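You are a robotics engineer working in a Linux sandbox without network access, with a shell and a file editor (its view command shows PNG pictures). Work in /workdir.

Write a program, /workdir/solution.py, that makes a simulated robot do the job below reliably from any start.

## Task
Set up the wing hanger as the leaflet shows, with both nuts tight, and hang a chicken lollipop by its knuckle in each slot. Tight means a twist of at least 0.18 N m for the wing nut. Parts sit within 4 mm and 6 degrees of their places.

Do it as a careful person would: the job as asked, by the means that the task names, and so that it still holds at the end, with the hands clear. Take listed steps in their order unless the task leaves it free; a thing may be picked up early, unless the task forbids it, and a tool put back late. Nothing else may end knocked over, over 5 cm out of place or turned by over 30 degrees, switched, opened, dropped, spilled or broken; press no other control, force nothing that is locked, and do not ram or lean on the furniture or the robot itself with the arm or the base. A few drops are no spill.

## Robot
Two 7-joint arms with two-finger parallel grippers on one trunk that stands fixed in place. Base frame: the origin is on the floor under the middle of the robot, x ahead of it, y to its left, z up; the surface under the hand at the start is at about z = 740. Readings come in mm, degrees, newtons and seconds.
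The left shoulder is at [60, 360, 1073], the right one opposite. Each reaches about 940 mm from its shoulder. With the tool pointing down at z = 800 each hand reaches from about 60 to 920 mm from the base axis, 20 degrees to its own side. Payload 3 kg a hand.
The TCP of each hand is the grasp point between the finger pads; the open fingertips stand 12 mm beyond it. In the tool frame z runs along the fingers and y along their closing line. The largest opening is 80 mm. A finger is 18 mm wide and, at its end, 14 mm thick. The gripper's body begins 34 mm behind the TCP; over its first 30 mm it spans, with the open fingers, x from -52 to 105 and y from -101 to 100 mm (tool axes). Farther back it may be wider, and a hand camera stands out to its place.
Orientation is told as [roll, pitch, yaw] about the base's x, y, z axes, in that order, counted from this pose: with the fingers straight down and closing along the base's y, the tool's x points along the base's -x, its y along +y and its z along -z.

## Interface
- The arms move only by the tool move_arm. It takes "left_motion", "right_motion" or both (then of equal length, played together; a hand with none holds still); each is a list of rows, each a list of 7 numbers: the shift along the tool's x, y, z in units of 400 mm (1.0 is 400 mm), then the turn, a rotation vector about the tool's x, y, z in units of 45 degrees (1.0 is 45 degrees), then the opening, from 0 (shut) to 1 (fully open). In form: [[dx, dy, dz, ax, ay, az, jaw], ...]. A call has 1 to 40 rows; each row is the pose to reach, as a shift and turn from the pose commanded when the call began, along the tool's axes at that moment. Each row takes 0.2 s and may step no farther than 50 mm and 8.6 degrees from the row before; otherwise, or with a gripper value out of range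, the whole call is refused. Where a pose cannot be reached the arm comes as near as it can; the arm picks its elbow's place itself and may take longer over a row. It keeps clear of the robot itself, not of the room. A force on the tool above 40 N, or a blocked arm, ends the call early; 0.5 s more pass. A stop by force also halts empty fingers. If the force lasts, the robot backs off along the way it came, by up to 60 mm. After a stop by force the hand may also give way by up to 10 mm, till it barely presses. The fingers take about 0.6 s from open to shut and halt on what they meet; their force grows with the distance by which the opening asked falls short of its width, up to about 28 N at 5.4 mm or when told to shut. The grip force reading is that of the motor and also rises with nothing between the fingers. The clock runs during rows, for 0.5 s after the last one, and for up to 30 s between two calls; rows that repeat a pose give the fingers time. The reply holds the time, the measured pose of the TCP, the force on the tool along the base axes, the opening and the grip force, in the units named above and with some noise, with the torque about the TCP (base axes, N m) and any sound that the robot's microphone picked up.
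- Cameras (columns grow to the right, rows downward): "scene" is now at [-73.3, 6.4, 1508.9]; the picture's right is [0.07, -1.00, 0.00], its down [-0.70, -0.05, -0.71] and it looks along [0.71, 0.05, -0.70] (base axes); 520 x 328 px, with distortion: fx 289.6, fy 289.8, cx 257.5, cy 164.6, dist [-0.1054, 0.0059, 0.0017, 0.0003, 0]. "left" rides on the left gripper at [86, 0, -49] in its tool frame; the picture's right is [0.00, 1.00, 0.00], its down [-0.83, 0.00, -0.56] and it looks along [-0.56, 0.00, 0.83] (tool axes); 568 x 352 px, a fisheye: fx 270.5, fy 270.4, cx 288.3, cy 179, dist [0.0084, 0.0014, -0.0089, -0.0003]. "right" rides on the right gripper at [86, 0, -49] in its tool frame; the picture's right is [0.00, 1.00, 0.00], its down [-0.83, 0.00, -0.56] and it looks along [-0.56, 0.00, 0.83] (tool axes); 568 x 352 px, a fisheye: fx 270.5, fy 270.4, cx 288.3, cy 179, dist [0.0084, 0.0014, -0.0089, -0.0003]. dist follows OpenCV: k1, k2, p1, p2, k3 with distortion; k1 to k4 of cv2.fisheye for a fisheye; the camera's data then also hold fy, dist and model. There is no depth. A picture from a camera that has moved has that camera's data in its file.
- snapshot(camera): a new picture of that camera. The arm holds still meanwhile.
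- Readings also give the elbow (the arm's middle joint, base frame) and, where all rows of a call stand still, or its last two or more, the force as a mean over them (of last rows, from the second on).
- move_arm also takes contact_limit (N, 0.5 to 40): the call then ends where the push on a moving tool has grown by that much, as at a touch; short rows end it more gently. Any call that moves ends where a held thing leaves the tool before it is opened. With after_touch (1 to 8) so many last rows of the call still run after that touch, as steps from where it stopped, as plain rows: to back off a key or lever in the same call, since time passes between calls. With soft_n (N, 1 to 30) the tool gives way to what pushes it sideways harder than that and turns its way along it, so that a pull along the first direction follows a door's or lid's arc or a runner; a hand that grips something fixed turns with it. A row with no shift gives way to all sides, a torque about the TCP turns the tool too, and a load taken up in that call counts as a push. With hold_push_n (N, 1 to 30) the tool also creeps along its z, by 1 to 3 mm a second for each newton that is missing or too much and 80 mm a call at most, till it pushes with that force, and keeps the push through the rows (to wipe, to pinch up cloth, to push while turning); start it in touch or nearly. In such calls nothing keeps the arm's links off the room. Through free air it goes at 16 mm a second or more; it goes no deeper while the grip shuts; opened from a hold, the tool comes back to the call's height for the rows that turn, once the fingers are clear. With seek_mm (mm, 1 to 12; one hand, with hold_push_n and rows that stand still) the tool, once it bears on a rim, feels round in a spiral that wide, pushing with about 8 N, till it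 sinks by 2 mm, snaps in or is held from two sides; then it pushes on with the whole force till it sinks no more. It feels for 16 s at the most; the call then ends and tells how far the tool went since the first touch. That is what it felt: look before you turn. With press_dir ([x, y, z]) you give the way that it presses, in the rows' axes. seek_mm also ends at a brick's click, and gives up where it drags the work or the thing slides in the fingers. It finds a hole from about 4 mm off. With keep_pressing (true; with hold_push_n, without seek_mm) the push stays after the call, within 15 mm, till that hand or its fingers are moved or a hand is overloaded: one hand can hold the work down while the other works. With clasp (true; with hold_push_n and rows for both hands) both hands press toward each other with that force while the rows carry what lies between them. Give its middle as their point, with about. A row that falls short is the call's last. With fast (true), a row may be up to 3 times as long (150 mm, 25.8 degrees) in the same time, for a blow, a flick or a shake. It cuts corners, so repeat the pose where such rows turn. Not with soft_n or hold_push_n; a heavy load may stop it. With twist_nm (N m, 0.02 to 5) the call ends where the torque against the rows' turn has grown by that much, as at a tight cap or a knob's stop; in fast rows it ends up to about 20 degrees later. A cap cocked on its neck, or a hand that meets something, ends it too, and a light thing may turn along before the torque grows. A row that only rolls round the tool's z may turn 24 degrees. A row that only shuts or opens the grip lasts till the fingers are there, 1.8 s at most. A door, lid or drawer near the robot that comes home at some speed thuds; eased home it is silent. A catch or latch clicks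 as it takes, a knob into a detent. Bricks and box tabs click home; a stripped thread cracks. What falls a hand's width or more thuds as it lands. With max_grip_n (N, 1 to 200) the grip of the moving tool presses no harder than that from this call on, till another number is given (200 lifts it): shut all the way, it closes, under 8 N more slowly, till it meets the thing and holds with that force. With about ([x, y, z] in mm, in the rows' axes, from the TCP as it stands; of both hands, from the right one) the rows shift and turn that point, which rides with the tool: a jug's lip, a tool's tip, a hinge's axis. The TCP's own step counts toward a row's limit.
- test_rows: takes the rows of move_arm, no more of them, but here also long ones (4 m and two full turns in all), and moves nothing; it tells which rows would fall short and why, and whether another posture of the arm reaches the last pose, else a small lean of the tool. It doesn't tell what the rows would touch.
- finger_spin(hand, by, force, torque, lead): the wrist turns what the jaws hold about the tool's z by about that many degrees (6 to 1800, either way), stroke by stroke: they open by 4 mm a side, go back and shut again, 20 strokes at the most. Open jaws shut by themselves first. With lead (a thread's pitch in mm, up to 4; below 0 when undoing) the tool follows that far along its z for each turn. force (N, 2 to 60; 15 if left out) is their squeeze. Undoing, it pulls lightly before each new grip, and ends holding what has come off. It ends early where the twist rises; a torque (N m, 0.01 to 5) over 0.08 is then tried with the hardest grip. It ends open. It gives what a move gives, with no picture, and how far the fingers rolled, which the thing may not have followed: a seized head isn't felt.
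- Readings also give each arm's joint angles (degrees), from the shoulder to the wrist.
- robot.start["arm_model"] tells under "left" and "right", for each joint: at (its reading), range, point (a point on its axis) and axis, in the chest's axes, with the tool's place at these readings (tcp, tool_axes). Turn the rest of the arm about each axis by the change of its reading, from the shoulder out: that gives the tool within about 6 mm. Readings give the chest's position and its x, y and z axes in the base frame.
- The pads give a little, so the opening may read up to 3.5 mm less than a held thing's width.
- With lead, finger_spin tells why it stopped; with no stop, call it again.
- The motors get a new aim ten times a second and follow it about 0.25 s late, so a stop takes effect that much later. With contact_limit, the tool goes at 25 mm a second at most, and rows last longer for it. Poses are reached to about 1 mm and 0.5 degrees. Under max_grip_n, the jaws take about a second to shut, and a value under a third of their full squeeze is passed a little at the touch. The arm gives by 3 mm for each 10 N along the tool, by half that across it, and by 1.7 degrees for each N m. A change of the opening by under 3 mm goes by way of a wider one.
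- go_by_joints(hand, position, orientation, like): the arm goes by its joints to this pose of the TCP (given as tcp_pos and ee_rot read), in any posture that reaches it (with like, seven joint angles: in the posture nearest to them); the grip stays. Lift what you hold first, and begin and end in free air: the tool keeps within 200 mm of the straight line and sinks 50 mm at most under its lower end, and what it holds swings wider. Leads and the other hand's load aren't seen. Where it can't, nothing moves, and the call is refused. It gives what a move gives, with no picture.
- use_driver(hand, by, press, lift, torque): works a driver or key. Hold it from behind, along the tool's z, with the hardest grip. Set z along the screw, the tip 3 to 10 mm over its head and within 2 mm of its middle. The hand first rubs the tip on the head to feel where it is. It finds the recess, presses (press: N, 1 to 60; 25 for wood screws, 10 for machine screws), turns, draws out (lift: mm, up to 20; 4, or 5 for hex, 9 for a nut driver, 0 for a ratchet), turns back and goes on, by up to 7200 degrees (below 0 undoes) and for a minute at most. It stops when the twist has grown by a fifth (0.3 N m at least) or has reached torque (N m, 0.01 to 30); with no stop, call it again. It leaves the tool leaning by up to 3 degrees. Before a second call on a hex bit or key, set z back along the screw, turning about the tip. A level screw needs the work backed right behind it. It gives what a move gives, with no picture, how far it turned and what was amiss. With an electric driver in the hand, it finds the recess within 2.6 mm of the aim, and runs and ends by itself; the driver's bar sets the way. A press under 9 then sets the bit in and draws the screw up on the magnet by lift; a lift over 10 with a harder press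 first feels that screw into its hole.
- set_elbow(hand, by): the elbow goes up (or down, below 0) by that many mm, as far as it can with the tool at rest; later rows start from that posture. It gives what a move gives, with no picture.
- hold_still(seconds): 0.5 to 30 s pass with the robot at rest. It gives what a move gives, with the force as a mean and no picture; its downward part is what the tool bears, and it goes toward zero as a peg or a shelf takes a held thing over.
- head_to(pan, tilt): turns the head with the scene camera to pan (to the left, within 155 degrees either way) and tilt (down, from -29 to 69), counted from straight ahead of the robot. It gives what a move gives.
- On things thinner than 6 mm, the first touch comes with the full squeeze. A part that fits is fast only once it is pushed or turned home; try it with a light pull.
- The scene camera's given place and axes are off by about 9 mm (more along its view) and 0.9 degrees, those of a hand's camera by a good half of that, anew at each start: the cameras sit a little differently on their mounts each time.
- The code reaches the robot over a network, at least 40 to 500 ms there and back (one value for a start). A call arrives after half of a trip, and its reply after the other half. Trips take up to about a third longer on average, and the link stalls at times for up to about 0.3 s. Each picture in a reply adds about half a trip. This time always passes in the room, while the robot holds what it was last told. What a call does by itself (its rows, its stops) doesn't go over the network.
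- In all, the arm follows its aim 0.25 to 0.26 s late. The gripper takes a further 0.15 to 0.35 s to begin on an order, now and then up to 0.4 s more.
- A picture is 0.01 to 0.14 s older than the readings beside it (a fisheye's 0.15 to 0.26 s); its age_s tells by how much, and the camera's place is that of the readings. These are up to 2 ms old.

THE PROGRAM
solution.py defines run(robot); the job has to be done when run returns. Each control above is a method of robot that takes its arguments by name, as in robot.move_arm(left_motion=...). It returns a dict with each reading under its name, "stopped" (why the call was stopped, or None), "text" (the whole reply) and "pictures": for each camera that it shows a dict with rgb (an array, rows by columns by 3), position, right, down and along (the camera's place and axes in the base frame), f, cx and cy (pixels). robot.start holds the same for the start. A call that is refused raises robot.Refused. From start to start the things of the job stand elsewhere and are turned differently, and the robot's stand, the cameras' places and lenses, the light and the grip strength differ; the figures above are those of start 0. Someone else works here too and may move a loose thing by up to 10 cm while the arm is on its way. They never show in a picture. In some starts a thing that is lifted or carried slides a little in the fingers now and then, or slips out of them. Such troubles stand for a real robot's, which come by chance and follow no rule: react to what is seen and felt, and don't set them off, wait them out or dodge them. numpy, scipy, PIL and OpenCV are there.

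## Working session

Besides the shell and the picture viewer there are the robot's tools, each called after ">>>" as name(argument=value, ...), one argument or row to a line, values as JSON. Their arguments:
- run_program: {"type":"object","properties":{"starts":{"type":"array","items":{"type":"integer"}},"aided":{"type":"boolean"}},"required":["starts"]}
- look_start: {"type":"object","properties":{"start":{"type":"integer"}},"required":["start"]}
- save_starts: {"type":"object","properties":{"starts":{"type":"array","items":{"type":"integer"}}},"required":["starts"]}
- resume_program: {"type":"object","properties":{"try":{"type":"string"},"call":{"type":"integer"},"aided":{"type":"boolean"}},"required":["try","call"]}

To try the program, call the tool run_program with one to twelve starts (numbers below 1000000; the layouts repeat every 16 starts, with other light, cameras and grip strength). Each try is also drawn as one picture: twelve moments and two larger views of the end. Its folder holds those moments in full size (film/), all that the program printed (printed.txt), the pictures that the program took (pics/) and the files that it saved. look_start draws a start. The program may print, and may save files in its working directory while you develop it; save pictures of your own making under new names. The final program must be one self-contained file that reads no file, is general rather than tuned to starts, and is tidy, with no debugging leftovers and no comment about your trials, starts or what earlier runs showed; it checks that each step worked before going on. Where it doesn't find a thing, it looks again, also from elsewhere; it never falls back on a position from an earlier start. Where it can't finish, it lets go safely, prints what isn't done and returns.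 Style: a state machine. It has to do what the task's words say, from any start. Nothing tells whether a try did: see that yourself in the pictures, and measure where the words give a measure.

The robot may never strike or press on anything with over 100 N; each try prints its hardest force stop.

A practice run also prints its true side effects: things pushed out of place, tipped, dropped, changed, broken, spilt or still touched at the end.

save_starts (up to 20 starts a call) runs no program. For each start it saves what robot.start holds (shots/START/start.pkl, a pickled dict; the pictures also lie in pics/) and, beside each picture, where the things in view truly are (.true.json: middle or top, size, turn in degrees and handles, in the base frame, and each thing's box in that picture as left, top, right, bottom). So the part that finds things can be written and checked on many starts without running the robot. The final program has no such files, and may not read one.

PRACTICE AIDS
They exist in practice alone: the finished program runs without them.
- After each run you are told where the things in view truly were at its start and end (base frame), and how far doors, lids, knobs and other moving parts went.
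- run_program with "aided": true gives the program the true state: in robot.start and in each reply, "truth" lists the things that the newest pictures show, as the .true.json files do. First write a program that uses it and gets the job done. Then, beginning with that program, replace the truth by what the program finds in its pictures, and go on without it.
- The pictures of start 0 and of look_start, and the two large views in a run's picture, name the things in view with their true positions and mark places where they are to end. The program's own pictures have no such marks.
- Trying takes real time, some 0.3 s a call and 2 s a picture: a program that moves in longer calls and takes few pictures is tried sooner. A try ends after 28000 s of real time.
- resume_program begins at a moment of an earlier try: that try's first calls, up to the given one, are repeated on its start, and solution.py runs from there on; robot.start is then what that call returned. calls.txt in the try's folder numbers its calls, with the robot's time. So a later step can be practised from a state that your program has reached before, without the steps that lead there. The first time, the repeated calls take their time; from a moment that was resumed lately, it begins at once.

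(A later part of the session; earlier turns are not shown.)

View /workdir/v/all0.png

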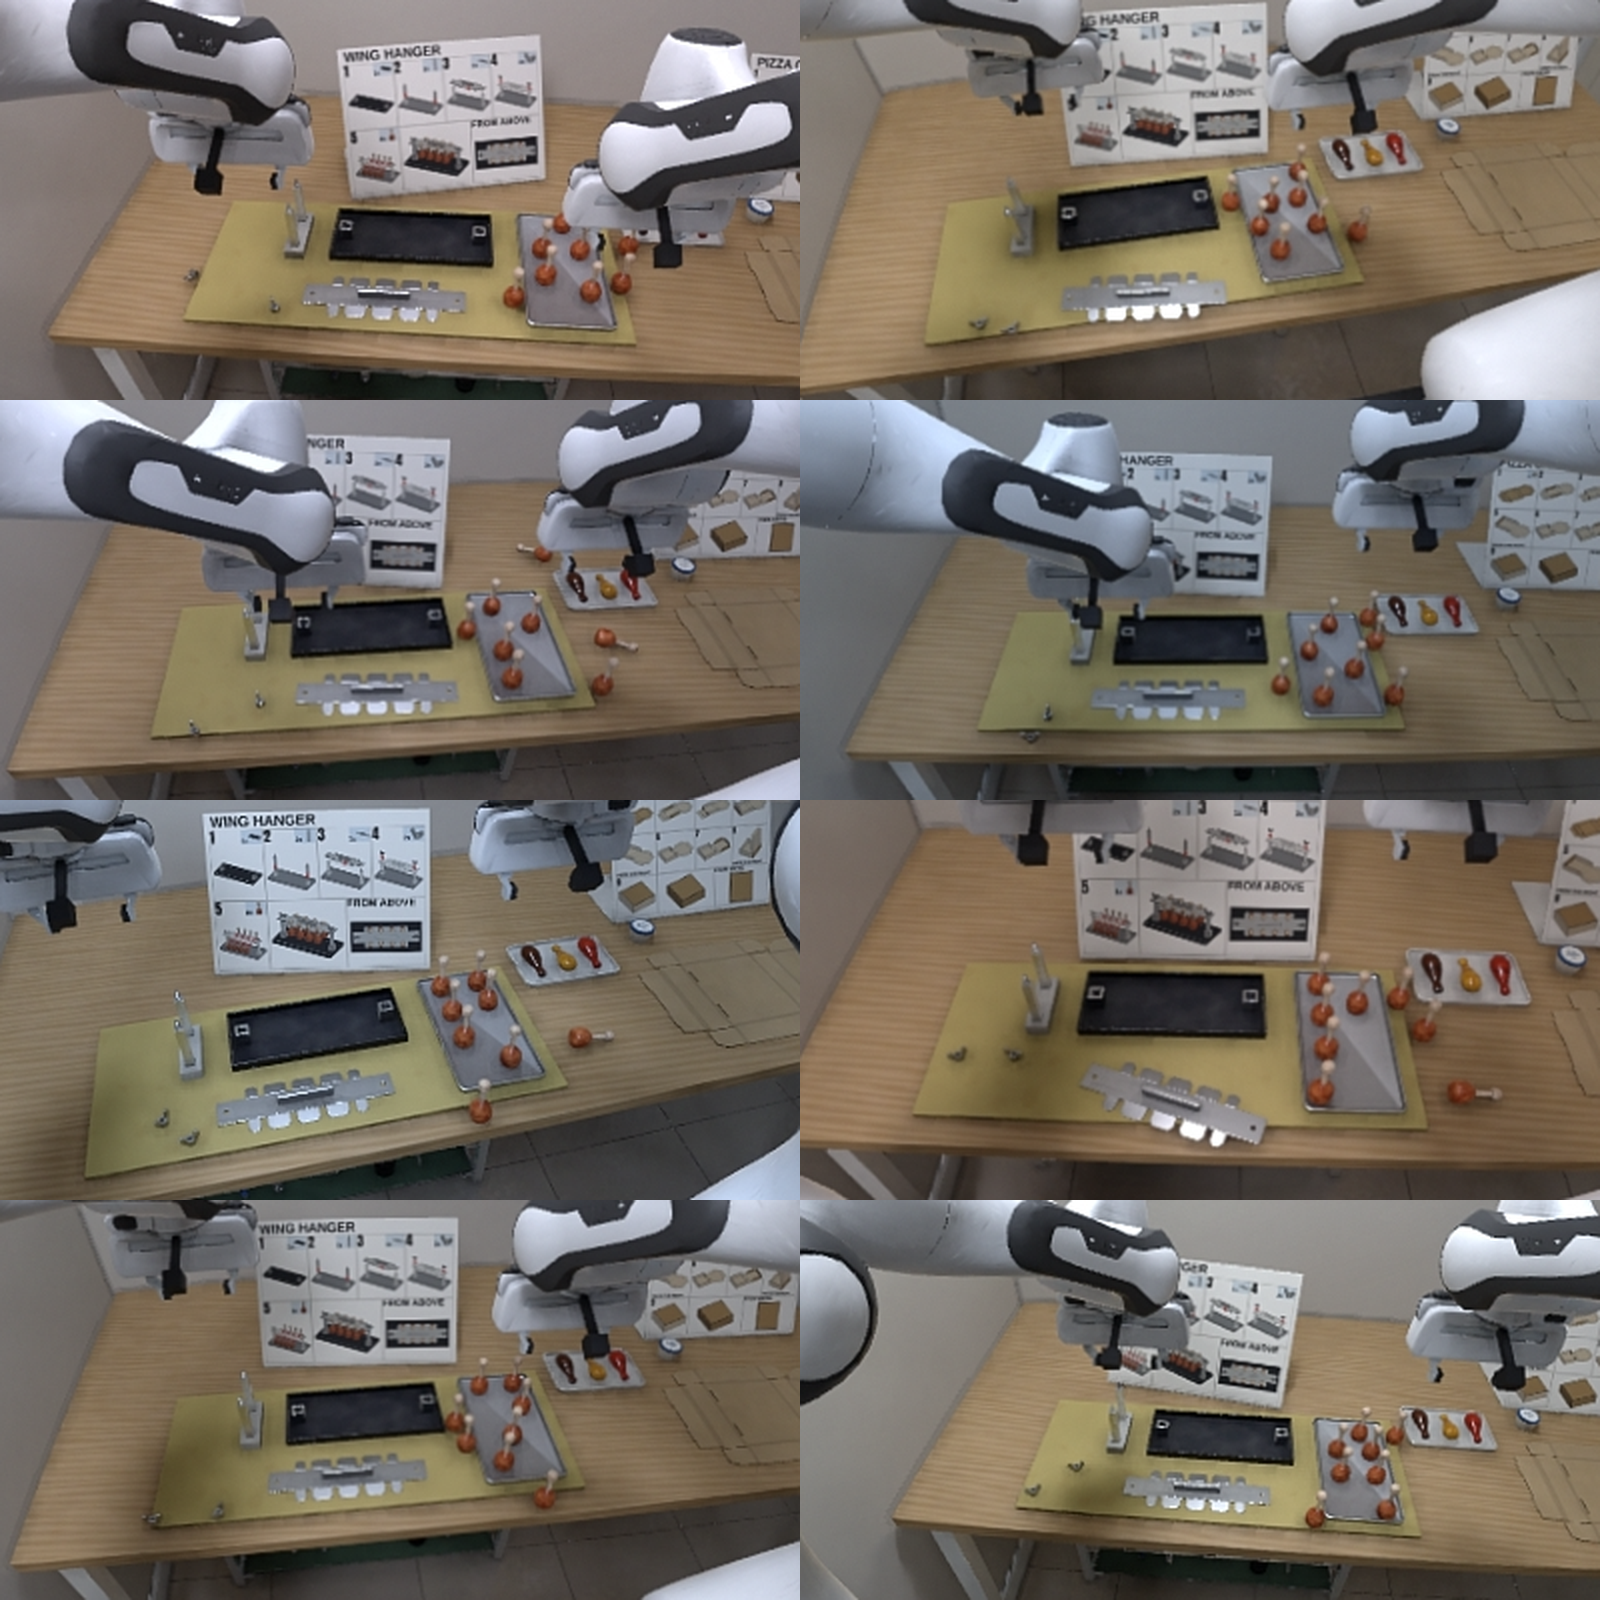

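View /workdir/v/all1.png

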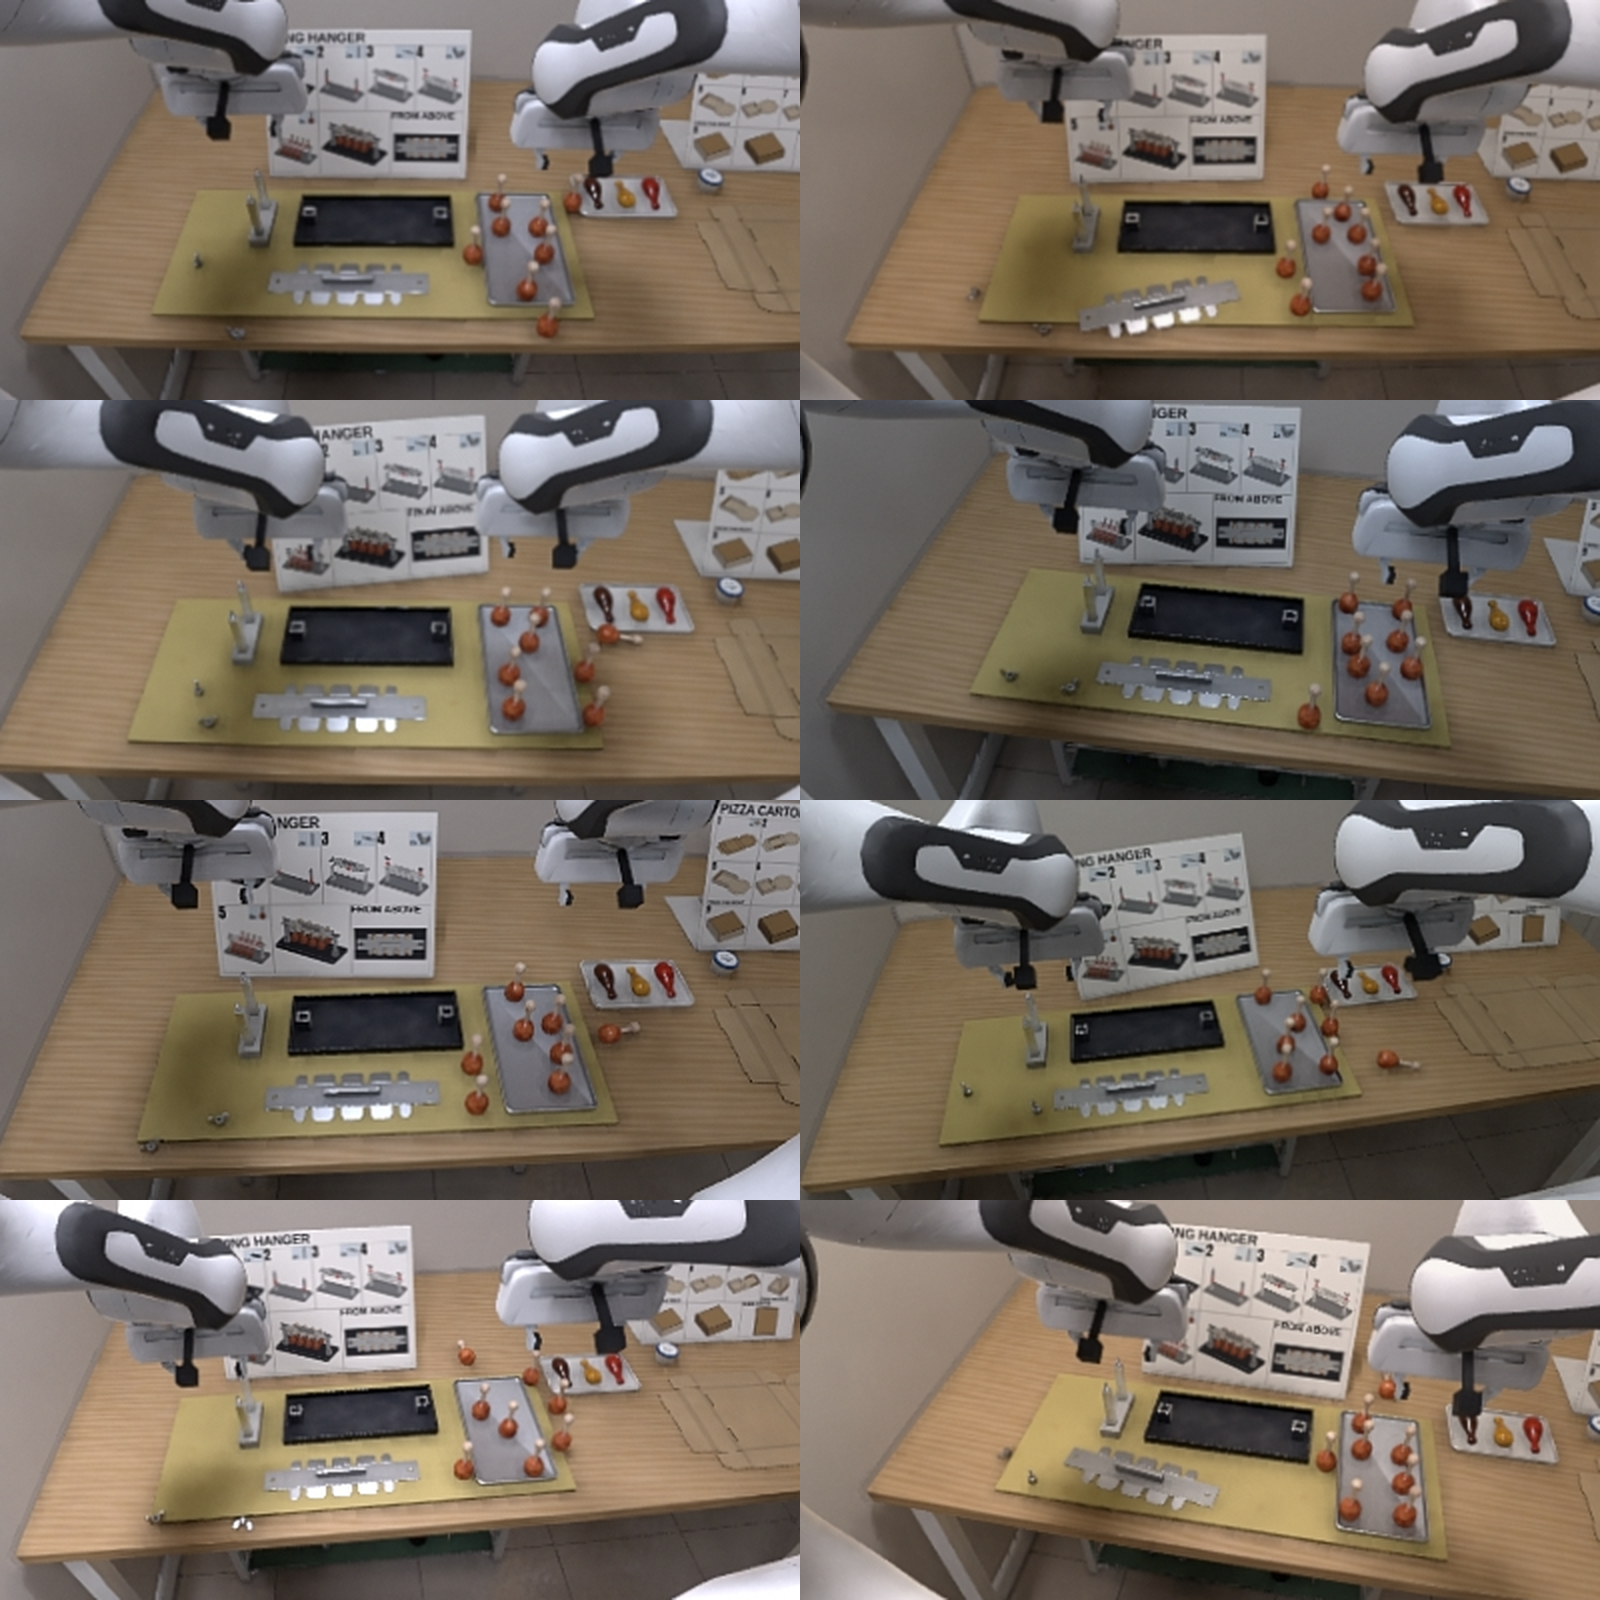

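```bash
cd /workdir; cat > solution.py <<'E'
import numpy as np, time, pickle, os, sys
from scipy.spatial.transform import Rotation as Rot
R0=np.diag([-1.,1,-1])
def rpy(r,p,y): return Rot.from_euler('xyz',[r,p,y],degrees=True).as_matrix()@R0
class B:
    def __init__(s,robot): s.r=robot; s.last=robot.start; s.jaw={'left':1.,'right':1.}
    def pose(s,h): return np.array(s.last[h+'_tcp_pos']), rpy(*s.last[h+'_ee_rot'])
    def go(s,h,p,R,jaw=None,**k):
        p0,Rr=s.pose(h)
        if jaw is not None: s.jaw[h]=jaw
        d=Rr.T@(np.array(p,float)-p0); rv=Rot.from_matrix(Rr.T@R).as_rotvec(degrees=True)
        n=int(max(1,np.ceil(np.linalg.norm(d)/40),np.ceil(np.linalg.norm(rv)/7.5)))
        rows=[list(d*i/n/400)+list(rv*i/n/45)+[s.jaw[h]] for i in range(1,n+1)]
        t=time.time()
        s.last=s.r.move_arm(**{h+'_motion':rows},**k)
        print('go',h,np.round(p),'->',s.last[h+'_tcp_pos'],s.last[h+'_ee_rot'],s.last['stopped'],list(s.last.get('pictures',{})),round(time.time()-t,2),s.last['time'])
    def snap(s,c):
        t=time.time()
        r=s.r.snapshot(camera=c)
        print('snap',list(r.keys()),list(r['pictures']),time.time()-t, r['text'])
def run(robot):
    print(os.getcwd(),os.listdir('.'),sys.version, dir(robot))
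    b=B(robot)
    b.go('right',[450,-420,1050],rpy(0,0,0))
    print(b.last['text'])
    b.go('left',[720,60,1000],rpy(0,-45,0)); b.snap('left')
    b.go('left',[790,120,990],rpy(0,-40,0)); b.snap('left')
    b.go('left',[790,0,990],rpy(0,-40,0)); b.snap('left')
    b.go('left',[780,0,900],rpy(0,-35,0)); b.snap('left')
    b.go('left',[780,110,900],rpy(0,-35,0)); b.snap('left')
    b.go('left',[600,110,900],rpy(0,0,0))
    b.go('left',[580,100,820],rpy(0,0,0)); b.snap('left')
    b.go('left',[580,100,900],rpy(0,0,0))
    b.go('left',[542,283,900],rpy(0,0,0))
    b.go('left',[542,283,790],rpy(0,0,0)); b.snap('left')
    b.go('left',[620,275,850],rpy(0,-20,0)); b.snap('left')
    b.go('left',[620,275,920],rpy(0,0,0))
    b.go('left',[615,459,920],rpy(0,0,0))
    b.go('left',[615,459,785],rpy(0,0,0)); b.snap('left')
    b.go('left',[615,459,950],rpy(0,0,0))
    b.go('right',[730,-65,950],rpy(0,0,0))
    b.go('right',[730,-65,820],rpy(0,0,0)); b.snap('right')
    b.go('right',[600,-121,900],rpy(0,0,0))
    b.go('right',[520,-121,830],rpy(0,-20,0)); b.snap('right')
    b.go('right',[450,-420,1050],rpy(0,0,0)); b.snap('scene')
E
```

```text
(no output)
```

>>> run_program(
  starts=[0],
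  aided=true,
)

```text
start 0: the program ran to its end; ended at 36 s after 33 calls; force stops 0; side effects: none; picture: runs/003_start0/film.png
truly, at the start (base frame, mm): hanger post middle [685.0, 275.0, 808.0], turned -90.0 degrees; hanger post middle [755.0, 275.0, 808.0], turned -90.0 degrees; slotted rail middle [580.0, 100.0, 761.0], turned -90.0 degrees; chicken lollipop middle [603.0, -252.0, 796.0], turned 78.0 degrees; chicken lollipop middle [629.0, -311.0, 792.0], turned 30.0 degrees; chicken lollipop middle [704.0, -250.0, 796.0], turned -90.0 degrees; chicken lollipop middle [735.0, -349.0, 782.0], turned -114.0 degrees; chicken lollipop middle [584.0, -121.0, 792.0], turned -141.0 degrees; chicken lollipop middle [637.0, -180.0, 796.0], turned -90.0 degrees; chicken lollipop middle [704.0, -180.0, 796.0], turned -90.0 degrees; chicken lollipop middle [775.0, -227.0, 796.0], turned -87.0 degrees; wing nut middle [542.0, 283.0, 760.0], turned -149.0 degrees; wing nut middle [615.0, 459.0, 747.0], turned 179.0 degrees; steel dish middle [670.0, -215.0, 756.0], turned -90.0 degrees; yellow prep board middle [670.0, 60.0, 755.0], turned -90.0 degrees; drip pan middle [730.0, 60.0, 766.0], turned -90.0 degrees
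truly, at the end (base frame, mm): hanger post middle [685.0, 275.0, 808.0], turned -90.0 degrees; hanger post middle [755.0, 275.0, 808.0], turned -90.0 degrees; slotted rail middle [580.0, 100.0, 761.0], turned -90.0 degrees; chicken lollipop middle [603.0, -252.0, 796.0], turned 78.0 degrees; chicken lollipop middle [629.0, -311.0, 792.0], turned 30.0 degrees; chicken lollipop middle [704.0, -250.0, 796.0], turned -90.0 degrees; chicken lollipop middle [735.0, -349.0, 782.0], turned -114.0 degrees; chicken lollipop middle [584.0, -121.0, 792.0], turned -141.0 degrees; chicken lollipop middle [637.0, -180.0, 796.0], turned -90.0 degrees; chicken lollipop middle [704.0, -180.0, 796.0], turned -90.0 degrees; chicken lollipop middle [775.0, -227.0, 796.0], turned -87.0 degrees; wing nut middle [542.0, 283.0, 760.0], turned -149.0 degrees; wing nut middle [615.0, 459.0, 747.0], turned 179.0 degrees; steel dish middle [670.0, -215.0, 756.0], turned -90.0 degrees; yellow prep board middle [670.0, 60.0, 755.0], turned -90.0 degrees
4, 0.1] None [] 1.1 5.9
snap ['stopped', 'text', 'taken', 'truth', 'pictures'] ['left'] 1.4921488761901855 taken
go left [790   0 990] -> [788.8, 0.9, 989.8] [0.2, -39.8, 0.0] None [] 0.84 7.2
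snap ['stopped', 'text', 'taken', 'truth', 'pictures'] ['left'] 1.1542315483093262 taken
go left [780   0 900] -> [779.4, 1.2, 900.2] [-0.4, -35.1, -0.1] None [] 1.19 9.3
snap ['stopped', 'text', 'taken', 'truth', 'pictures'] ['left'] 1.2502987384796143 taken
go left [780 110 900] -> [781.1, 110.4, 900.1] [0.0, -34.9, -0.1] None [] 0.83 10.7
snap ['stopped', 'text', 'taken', 'truth', 'pictures'] ['left'] 1.2890129089355469 taken
go left [600 110 900] -> [598.3, 107.9, 897.1] [-0.2, -0.3, -0.1] None [] 1.34 13.1
go left [580 100 820] -> [581.6, 98.3, 820.6] [0.3, 0.2, -0.1] None [] 1.28 14.1
snap ['stopped', 'text', 'taken', 'truth', 'pictures'] ['left'] 1.2978873252868652 taken
go left [580 100 900] -> [579.3, 100.8, 899.0] [-0.3, 0.1, 0.4] None [] 1.02 15.4
go left [542 283 900] -> [543.5, 283.6, 903.6] [0.4, -0.2, -0.3] None [] 1.08 17.1
go left [542 283 790] -> [541.8, 280.7, 790.0] [-0.3, 0.0, 0.2] None [] 1.0 18.3
snap ['stopped', 'text', 'taken', 'truth', 'pictures'] ['left'] 1.599531888961792 taken
go left [620 275 850] -> [618.9, 276.3, 849.8] [0.3, -19.7, -0.3] None [] 0.93 19.6
snap ['stopped', 'text', 'taken', 'truth', 'pictures'] ['left'] 1.2406513690948486 taken
go left [620 275 920] -> [619.8, 276.5, 919.5] [-0.1, -0.3, 0.4] None [] 1.08 21.1
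go left [615 459 920] -> [615.8, 458.3, 920.3] [-0.2, 0.2, -0.3] None [] 0.96 22.7
go left [615 459 785] -> [615.6, 460.8, 785.3] [0.2, 0.0, 0.2] None [] 0.94 24.1
snap ['stopped', 'text', 'taken', 'truth', 'pictures'] ['left'] 1.585902214050293 taken
go left [615 459 950] -> [614.4, 457.2, 948.7] [-0.2, 0.1, 0.1] None [] 1.1 25.8
go right [730 -65 950] -> [730.9, -66.4, 949.2] [-0.1, 0.1, 0.0] None [] 1.91 28.8
go right [730 -65 820] -> [731.7, -65.8, 821.3] [0.0, 0.0, 0.0] None [] 0.96 30.2
snap ['stopped', 'text', 'taken', 'truth', 'pictures'] ['right'] 1.582284927368164 taken
go right [ 600 -121  900] -> [599.1, -120.3, 899.1] [0.1, -0.2, -0.1] None [] 1.73 32.1
go right [ 520 -121  830] -> [520.8, -120.4, 830.8] [0.2, -20.3, -0.1] None [] 1.25 33.3
snap ['stopped', 'text', 'taken', 'truth', 'pictures'] ['right'] 1.4178624153137207 taken
go right [ 450 -420 1050] -> [450.9, -418.8, 1050.7] [0.0, 0.4, 0.3] None [] 1.6 36.0
snap ['stopped', 'text', 'taken', 'truth', 'pictures'] ['scene'] 1.1438508033752441 taken
```

```bash
cd /workdir; ls runs/003_start0 runs/003_start0/*/; head -c 3000 runs/003_start0/printed.txt; cat runs/003_start0/calls.txt | head -20
cat > mont.py <<'E'
import sys
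from PIL import Image
def mont(files,out,cols=2,sc=1.4,crop=None):
    ims=[Image.open(f).convert('RGB') for f in files]
    if crop: ims=[i.crop(crop) for i in ims]
    w=int(max(i.width for i in ims)*sc); h=int(max(i.height for i in ims)*sc)
    rows=(len(ims)+cols-1)//cols
    W=Image.new('RGB',(w*cols,h*rows))
    for k,i in enumerate(ims):
        W.paste(i.resize((int(i.width*sc),int(i.height*sc)),Image.LANCZOS),((k%cols)*w,(k//cols)*h))
    W.save(out)
if __name__=='__main__':
    a=sys.argv[1:]
    crop=None
    if a[0].startswith('c='): crop=tuple(int(x) for x in a.pop(0)[2:].split(','))
    mont(a[3:],a[0],int(a[1]),float(a[2]),crop)
E
```

```text
runs/003_start0:
calls.txt
film
film.png
pics
printed.txt
solution.py

runs/003_start0/film/:
00_0s.png
01_6s.png
02_6s.png
03_13s.png
04_18s.png
05_24s.png
06_24s.png
07_30s.png
08_36s.png
09_36s.png
10_36s.png
11_36s.png

runs/003_start0/pics/:
000_left.json
000_left.png
000_right.json
000_right.png
000_scene.json
000_scene.png
003_left.json
003_left.png
006_left.json
006_left.png
008_left.json
008_left.png
010_left.json
010_left.png
012_left.json
012_left.png
016_left.json
016_left.png
021_left.json
021_left.png
023_left.json
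023_left.png
028_left.json
028_left.png
033_right.json
033_right.png
036_right.json
036_right.png
039_scene.json
039_scene.png
/workdir/runs/003_start0 ['.link', 'solution.py', 'printed.txt', 'pics'] 3.13.15 (main, Aug  5 2026, 12:25:43) [GCC 15.3.0] ['Refused', '__class__', '__delattr__', '__dict__', '__dir__', '__doc__', '__eq__', '__firstlineno__', '__format__', '__ge__', '__getattr__', '__getattribute__', '__getstate__', '__gt__', '__hash__', '__init__', '__init_subclass__', '__le__', '__lt__', '__module__', '__ne__', '__new__', '__reduce__', '__reduce_ex__', '__repr__', '__setattr__', '__sizeof__', '__static_attributes__', '__str__', '__subclasshook__', '__weakref__', '_answer', '_n', 'start']
go right [ 450 -420 1050] -> [447.9, -419.5, 1050.1] [0.2, -0.1, 0.0] None [] 1.05 1.7
time: 1.7
left_tcp_pos: [516.9, 275.2, 1047.2]
left_ee_rot: [0.0, 0.0, 0.0]
left_ft_force: [0.3, -0.9, -0.1]
left_ft_torque: [-0.05, 0.03, 0.0]
left_finger_gap: 80.1
left_finger_force: 0.0
left_joint angles: [4.9, -12.7, 5.5, 136.3, 1.4, 56.3, 9.4]
left_elbow: [69.0, 351.0, 1398.5]
right_tcp_pos: [447.9, -419.5, 1050.1]
right_ee_rot: [0.2, -0.1, 0.0]
right_ft_force: [0.9, 0.7, 0.8]
right_ft_torque: [-0.03, 0.0, -0.03]
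right_finger_gap: 80.3
right_finger_force: 0.0
right_joint angles: [-2.4, -26.1, -6.1, 148.4, -2.9, 57.6, -6.4]
right_elbow: [-4.3, -365.9, 1394.2]
right joints allow a turn about the tool's z of: [180.0, -250.0]
chest position: [-0.0, 0.2, 1073.0]
chest axes: [[1.0, -0.0001, -0.0001], [0.0001, 1.0, -0.0001], [0.0001, 0.0001, 1.0]]
head pan, tilt: [4.1, 44.4]
go left [ 720   60 1000] -> [720.1, 61.3, 1000.0] [0.2, -44.7, 0.0] None [] 1.39 3.8
snap ['stopped', 'text', 'taken', 'truth', 'pictures'] ['left'] 1.3171257972717285 taken
go left [790 120 990] -> [790.1, 117.5, 991.9] [0.0, -40.4, 0.1] None [] 1.1 5.9
snap ['stopped', 'text', 'taken', 'truth', 'pictures'] ['left'] 1.4921488761901855 taken
go left [790   0 990] -> [788.8, 0.9, 989.8] [0.2, -39.8, 0.0] None [] 0.84 7.2
snap ['stopped', 'text', 'taken', 'truth', 'pictures'] ['left'] 1.1542315483093262 taken
go left [780   0 900] -> [779.4, 1.2, 900.2] [-0.4, -35.1, -0.1] None [] 1.19 9.3
snap ['stopped', 'text', 'taken', 'truth', 'pictures'] ['left'] 1.2502987384796143 taken
go left [780 110 900] -> [781.1, 110.4, 900.1] [0.0, -34.9, -0.1] None [] 0.83 10.7
snap ['stopped', 'text', 'taken', 'truth', 'pictures'] ['left'] 1.2890129089355469 taken
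go left [600 110 900] -> [598.3, 107.9, 897.1] [-0.2, -0.3, -0.1] None [] 1.34 13.1
go left [580 100 820] -> [581.6, 98.3, 820.6] [0.3, 0.2, -0.1] None [] 1.28 14.1
snap ['stopped', 'text', 'taken', 'truth', 'pictures'] ['left'] 1.2978873252868652 taken
go left [580 100 900] -> [579.3, 100.8, 899.0] [-0.3, 0.1, 0.4] None [] 1.02 15.4
go left [542 283 900] -> [543.5, 283.6, 903.6] [0.4, -0.2, -0.3] None [] 1.08 17.1
go left [542 283 790] -> [541.8, 280.7, 790.0] [-0.3, 0.0, 0.2] None [] 1.0 18.3
snap ['stopped', 'text', 'taken', 'truth', 'pictures'] ['left'] 1.599531888961792 taken
go left [620 275 850] -> [618.9, 276.3, 849.8] [0.3, -19.7, -0.3] None [] 0.93 19.6
snap ['stopped', 't1 1.7 s move_arm
2 3.8 s move_arm
3 3.9 s snapshot
4 5.9 s move_arm
5 6.0 s snapshot
6 7.2 s move_arm
7 7.3 s snapshot
8 9.3 s move_arm
9 9.4 s snapshot
10 10.7 s move_arm
11 10.7 s snapshot
12 13.1 s move_arm
13 14.1 s move_arm
14 14.2 s snapshot
15 15.4 s move_arm
16 17.1 s move_arm
17 18.3 s move_arm
18 18.4 s snapshot
19 19.6 s move_arm
20 19.7 s snapshot
```

```bash
cd /workdir; P=runs/003_start0/pics; python3 mont.py v/a.png 2 1.7 $P/006_left.png $P/008_left.png $P/010_left.png $P/012_left.png; python3 mont.py v/b.png 2 1.7 $P/016_left.png $P/021_left.png $P/023_left.png $P/028_left.png $P/033_right.png $P/036_right.png
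```

```text
(no output)
```

View /workdir/v/a.png

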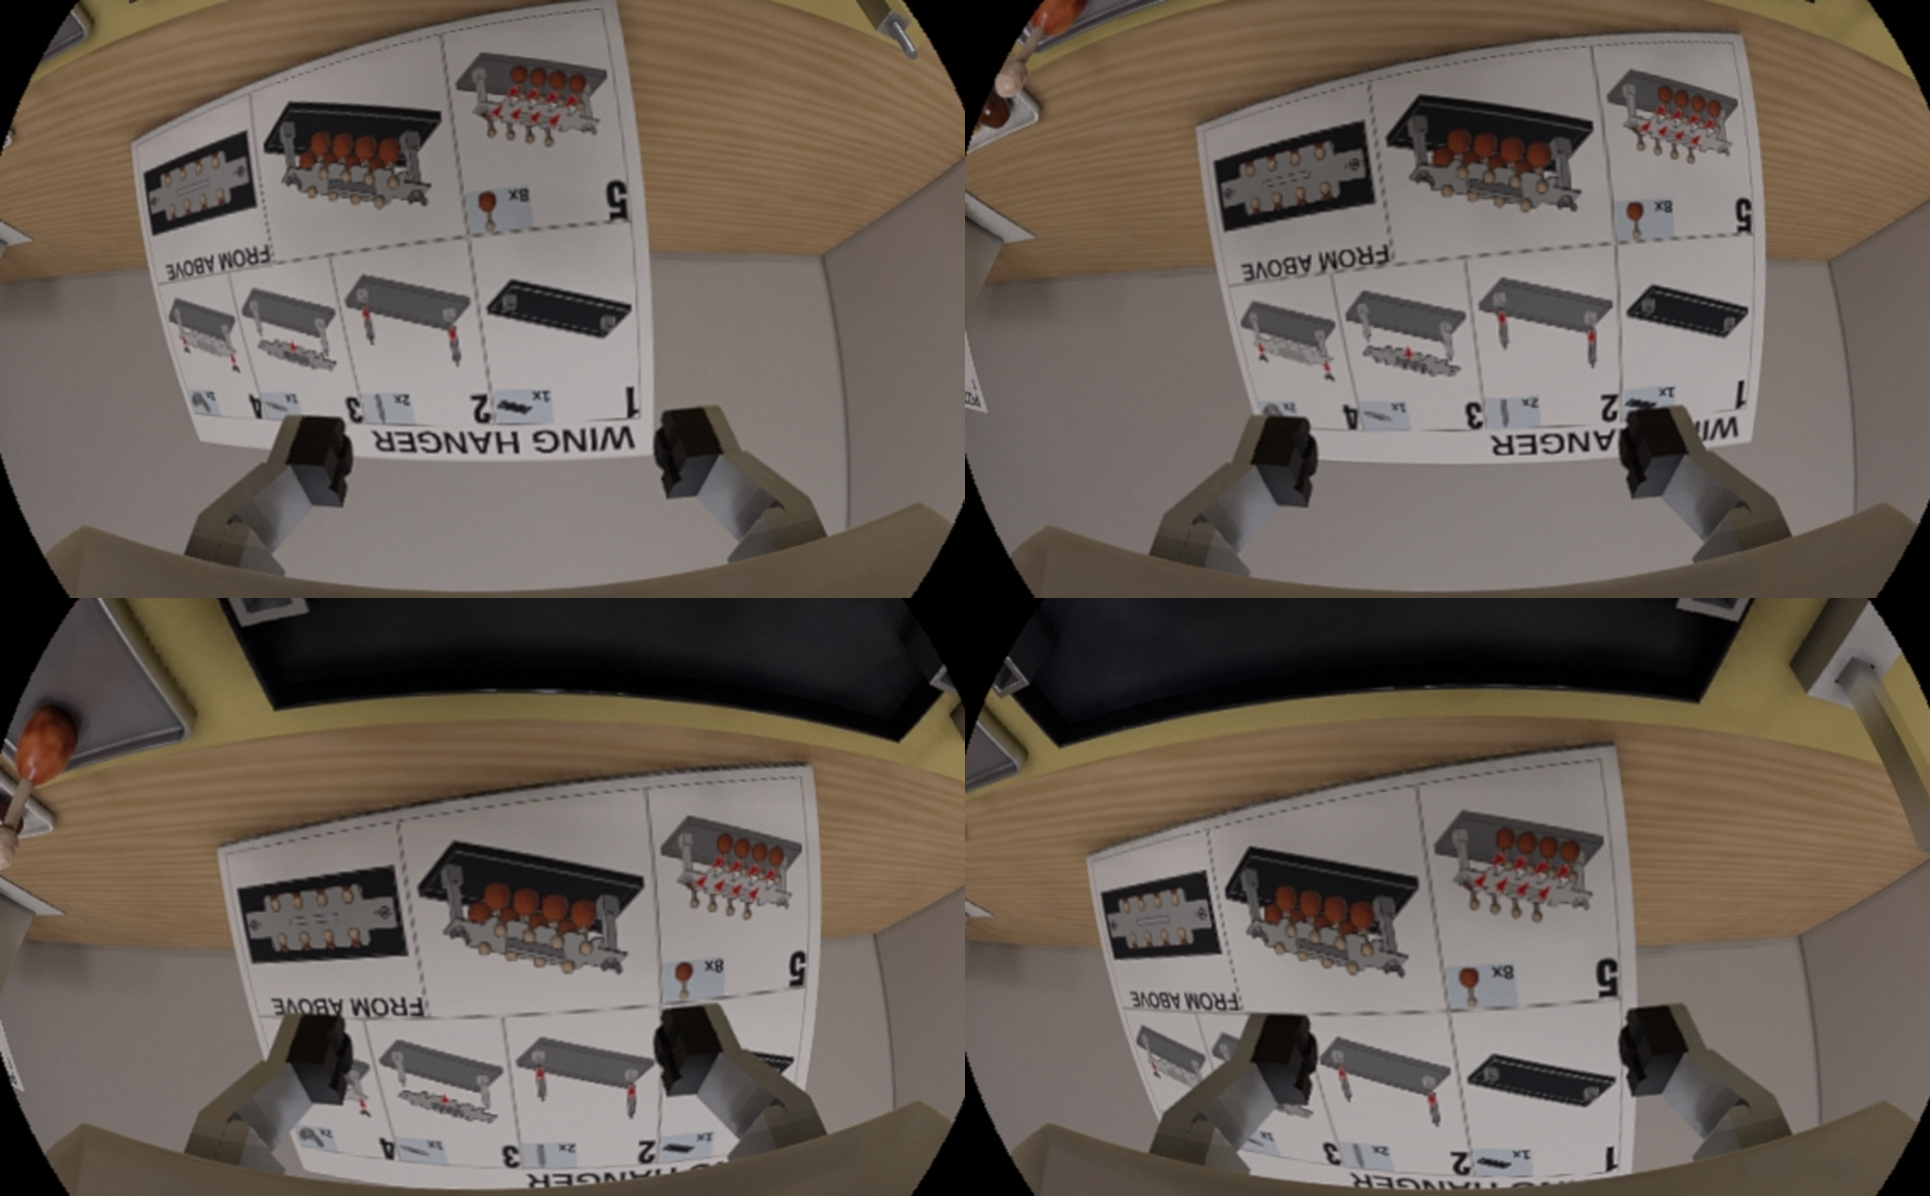

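View /workdir/v/b.png

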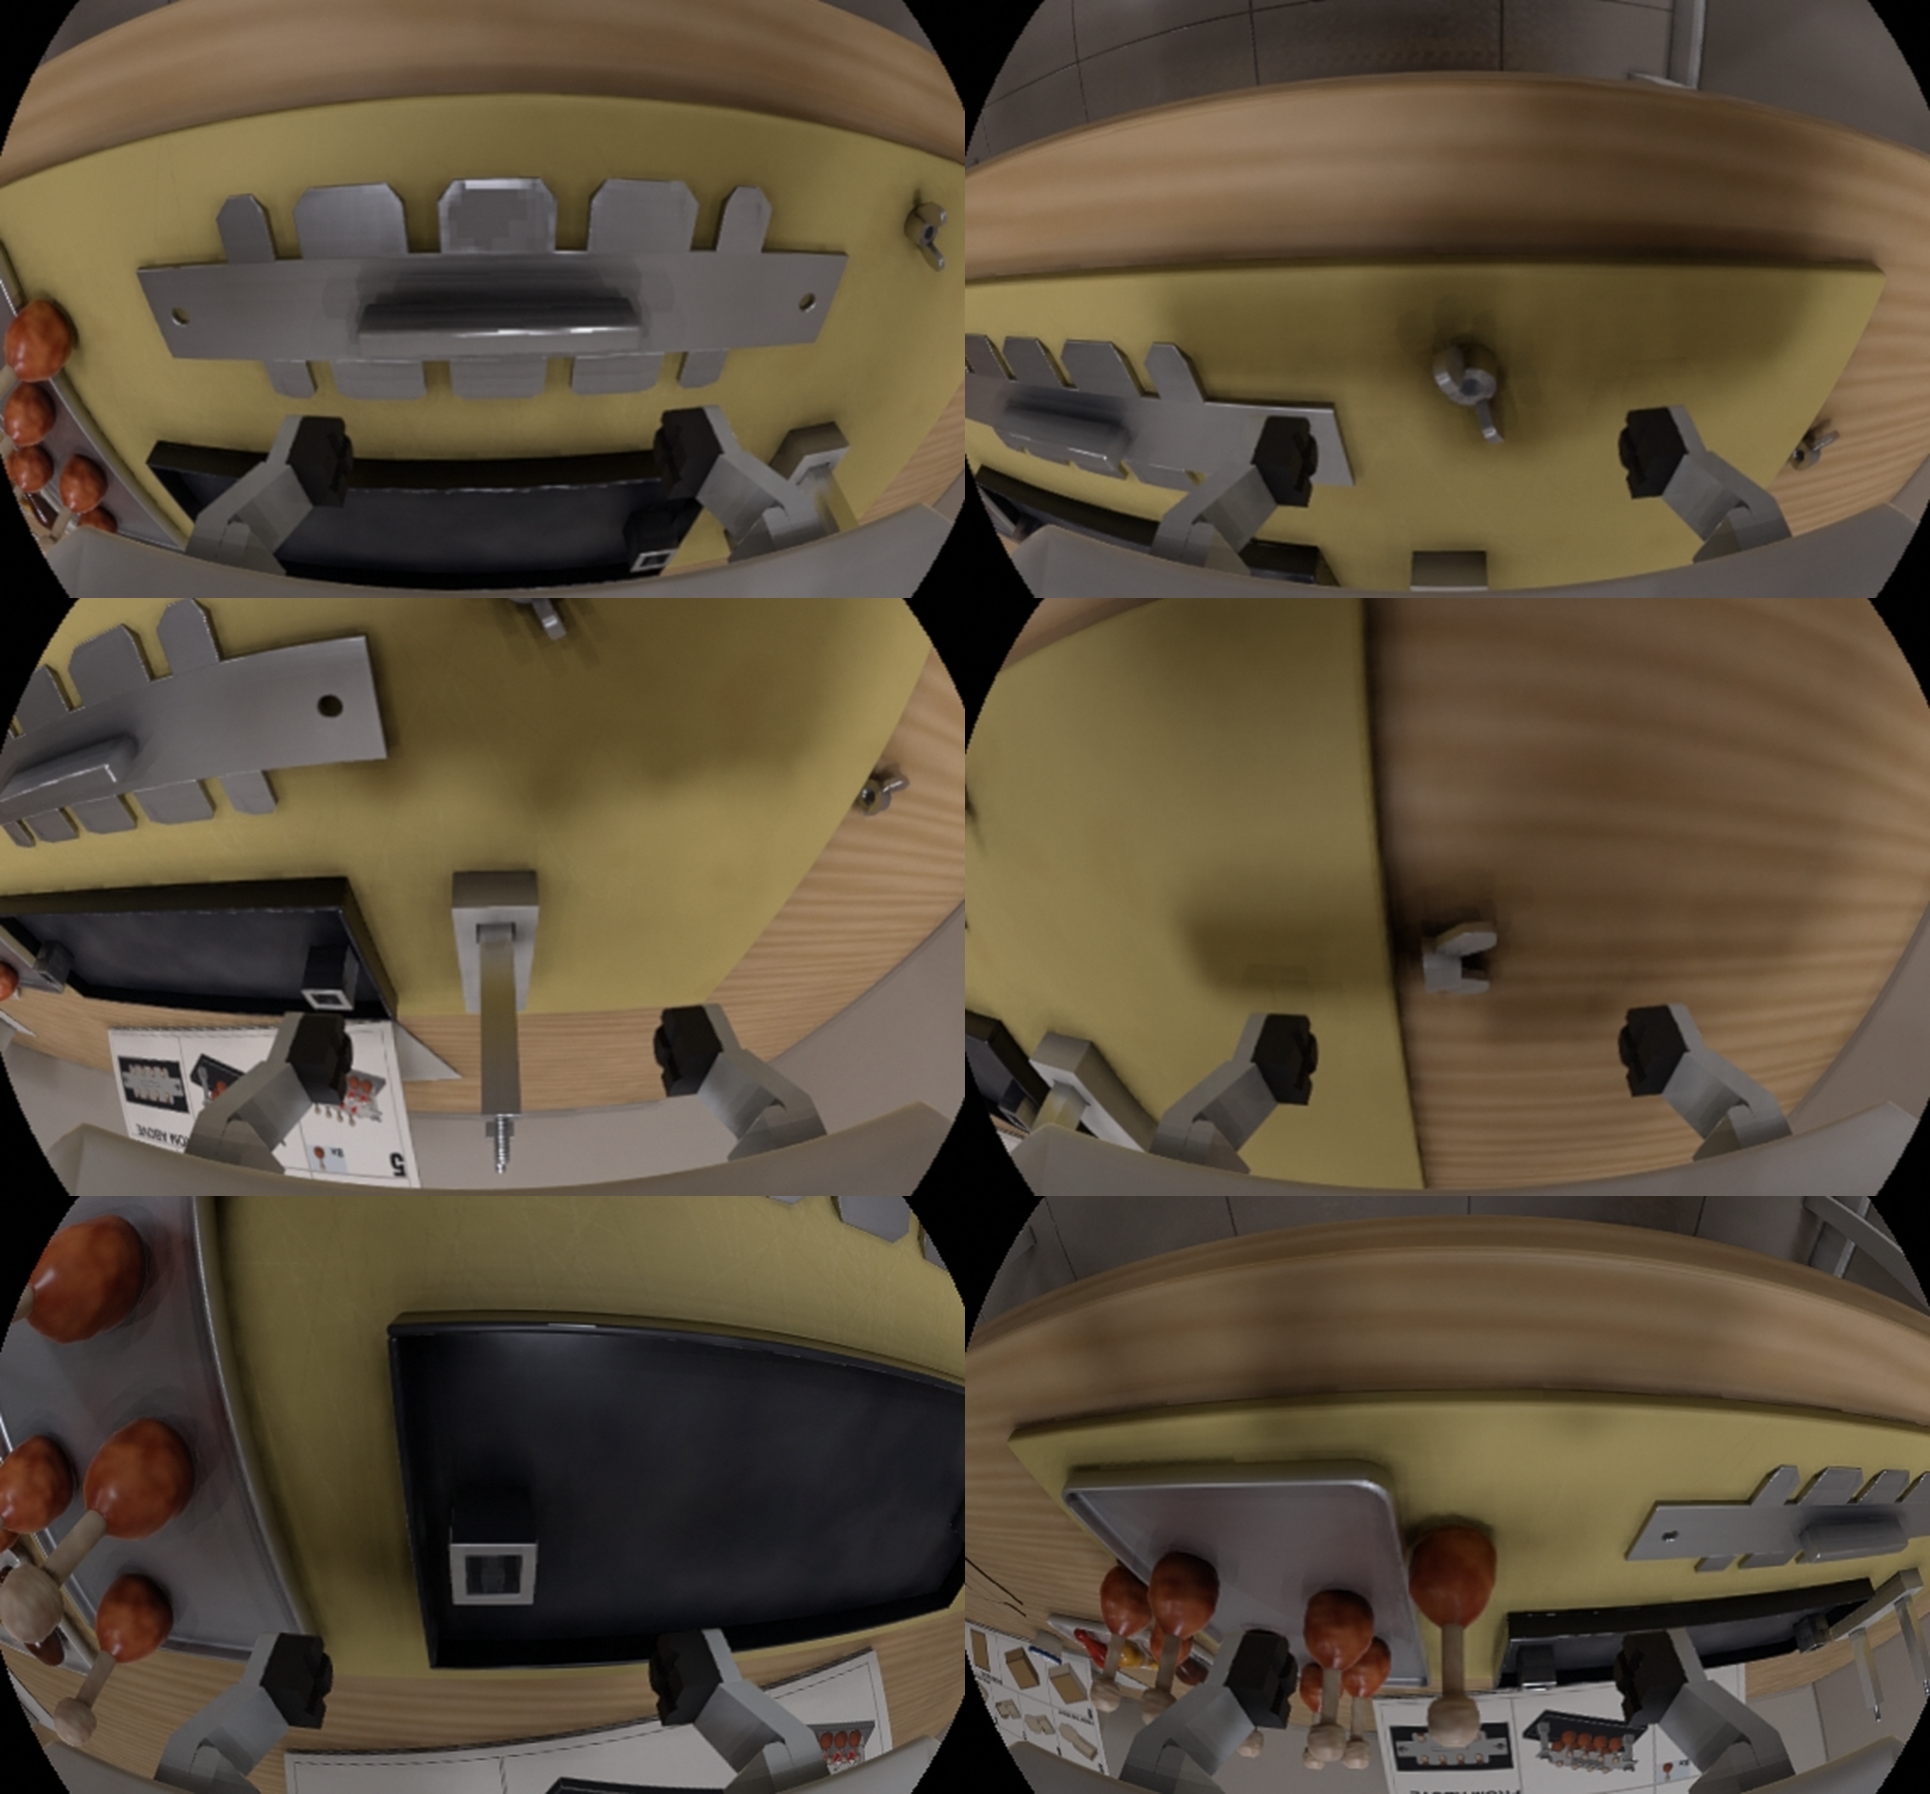

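```bash
cd /workdir; cat > cam.py <<'E'
import numpy as np, cv2, json
from PIL import Image
class Cam:
    def __init__(s,d):
        s.p=np.array(d['position'],float)
        M=np.array([d['right'],d['down'],d['along']],float)
        u,_,vt=np.linalg.svd(M); s.M=u@vt
        s.f=np.array([d['f'],d.get('fy',d['f'])]); s.c=np.array([d['cx'],d['cy']]); s.k=np.array(d['dist'],float); s.fish=d['model']=='fisheye'
        s.rgb=d.get('rgb')
    def proj(s,P):
        q=(np.asarray(P,float)-s.p)@s.M.T
        if s.fish:
            r=np.hypot(q[...,0],q[...,1])+1e-9; t=np.arctan2(r,q[...,2]); k=s.k
            td=t*(1+k[0]*t**2+k[1]*t**4+k[2]*t**6+k[3]*t**8)
            return q[...,:2]*(td/r)[...,None]*s.f+s.c
        x=q[...,0]/q[...,2]; y=q[...,1]/q[...,2]; r2=x*x+y*y; k=s.k
        g=1+k[0]*r2+k[1]*r2**2+k[4]*r2**3
        return np.stack([x*g+2*k[2]*x*y+k[3]*(r2+2*x*x),y*g+k[2]*(r2+2*y*y)+2*k[3]*x*y],-1)*s.f+s.c
    def ray(s,uv):
        m=(np.asarray(uv,float)-s.c)/s.f; k=s.k
        if s.fish:
            td=np.linalg.norm(m,axis=-1)+1e-9; t=td.copy()
            for _ in range(12): t=td/(1+k[0]*t**2+k[1]*t**4+k[2]*t**6+k[3]*t**8)
            q=np.concatenate([m*(np.sin(t)/td)[...,None],np.cos(t)[...,None]],-1)
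        else:
            x=m[...,0].copy();y=m[...,1].copy()
            for _ in range(12):
                r2=x*x+y*y; g=1+k[0]*r2+k[1]*r2**2+k[4]*r2**3
                x,y=(m[...,0]-2*k[2]*x*y-k[3]*(r2+2*x*x))/g,(m[...,1]-k[2]*(r2+2*y*y)-2*k[3]*x*y)/g
            q=np.stack([x,y,np.ones_like(x)],-1); q/=np.linalg.norm(q,axis=-1,keepdims=True)
        return q@s.M
    def hit(s,uv,z):
        d=s.ray(uv); return s.p+d*((z-s.p[2])/d[...,2])[...,None]
    def plane(s,o,a,b,na,nb,res):
        u=(np.arange(na)-(na-1)/2)*res; v=(np.arange(nb)-(nb-1)/2)*res
        P=np.asarray(o,float)+u[None,:,None]*np.asarray(a,float)+v[:,None,None]*np.asarray(b,float)
        uv=s.proj(P).astype(np.float32)
        return cv2.remap(s.rgb,uv[...,0],uv[...,1],cv2.INTER_CUBIC)
def load(f):
    f=f.replace('.png','')
    d=json.load(open(f+'.json')); d['rgb']=np.array(Image.open(f+'.png').convert('RGB')); return Cam(d)
def grid(im,res,step=10):
    im=im.copy(); h,w=im.shape[:2]
    for k in range(-100,101):
        x=int(round((w-1)/2+k*step/res)); y=int(round((h-1)/2+k*step/res))
        col=(255,0,0) if k==0 else (0,255,255) if k%5==0 else (0,160,0)
        if 0<=x<w: im[::4,x]=col
        if 0<=y<h: im[y,::4]=col
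    return im
E
python3 -c "
from cam import *
P='runs/003_start0/pics/'
im=Image.open(P+'010_left.png').rotate(180).crop((60,60,450,250)); im.resize((im.width*4,im.height*4),Image.LANCZOS).save('v/a.png')
c=load(P+'016_left')
im=c.plane([580,100,753],[0,-1,0],[-1,0,0],1600,600,0.2)
Image.fromarray(grid(im,0.2)).save('v/b.png')
"
```

```text
(no output)
```

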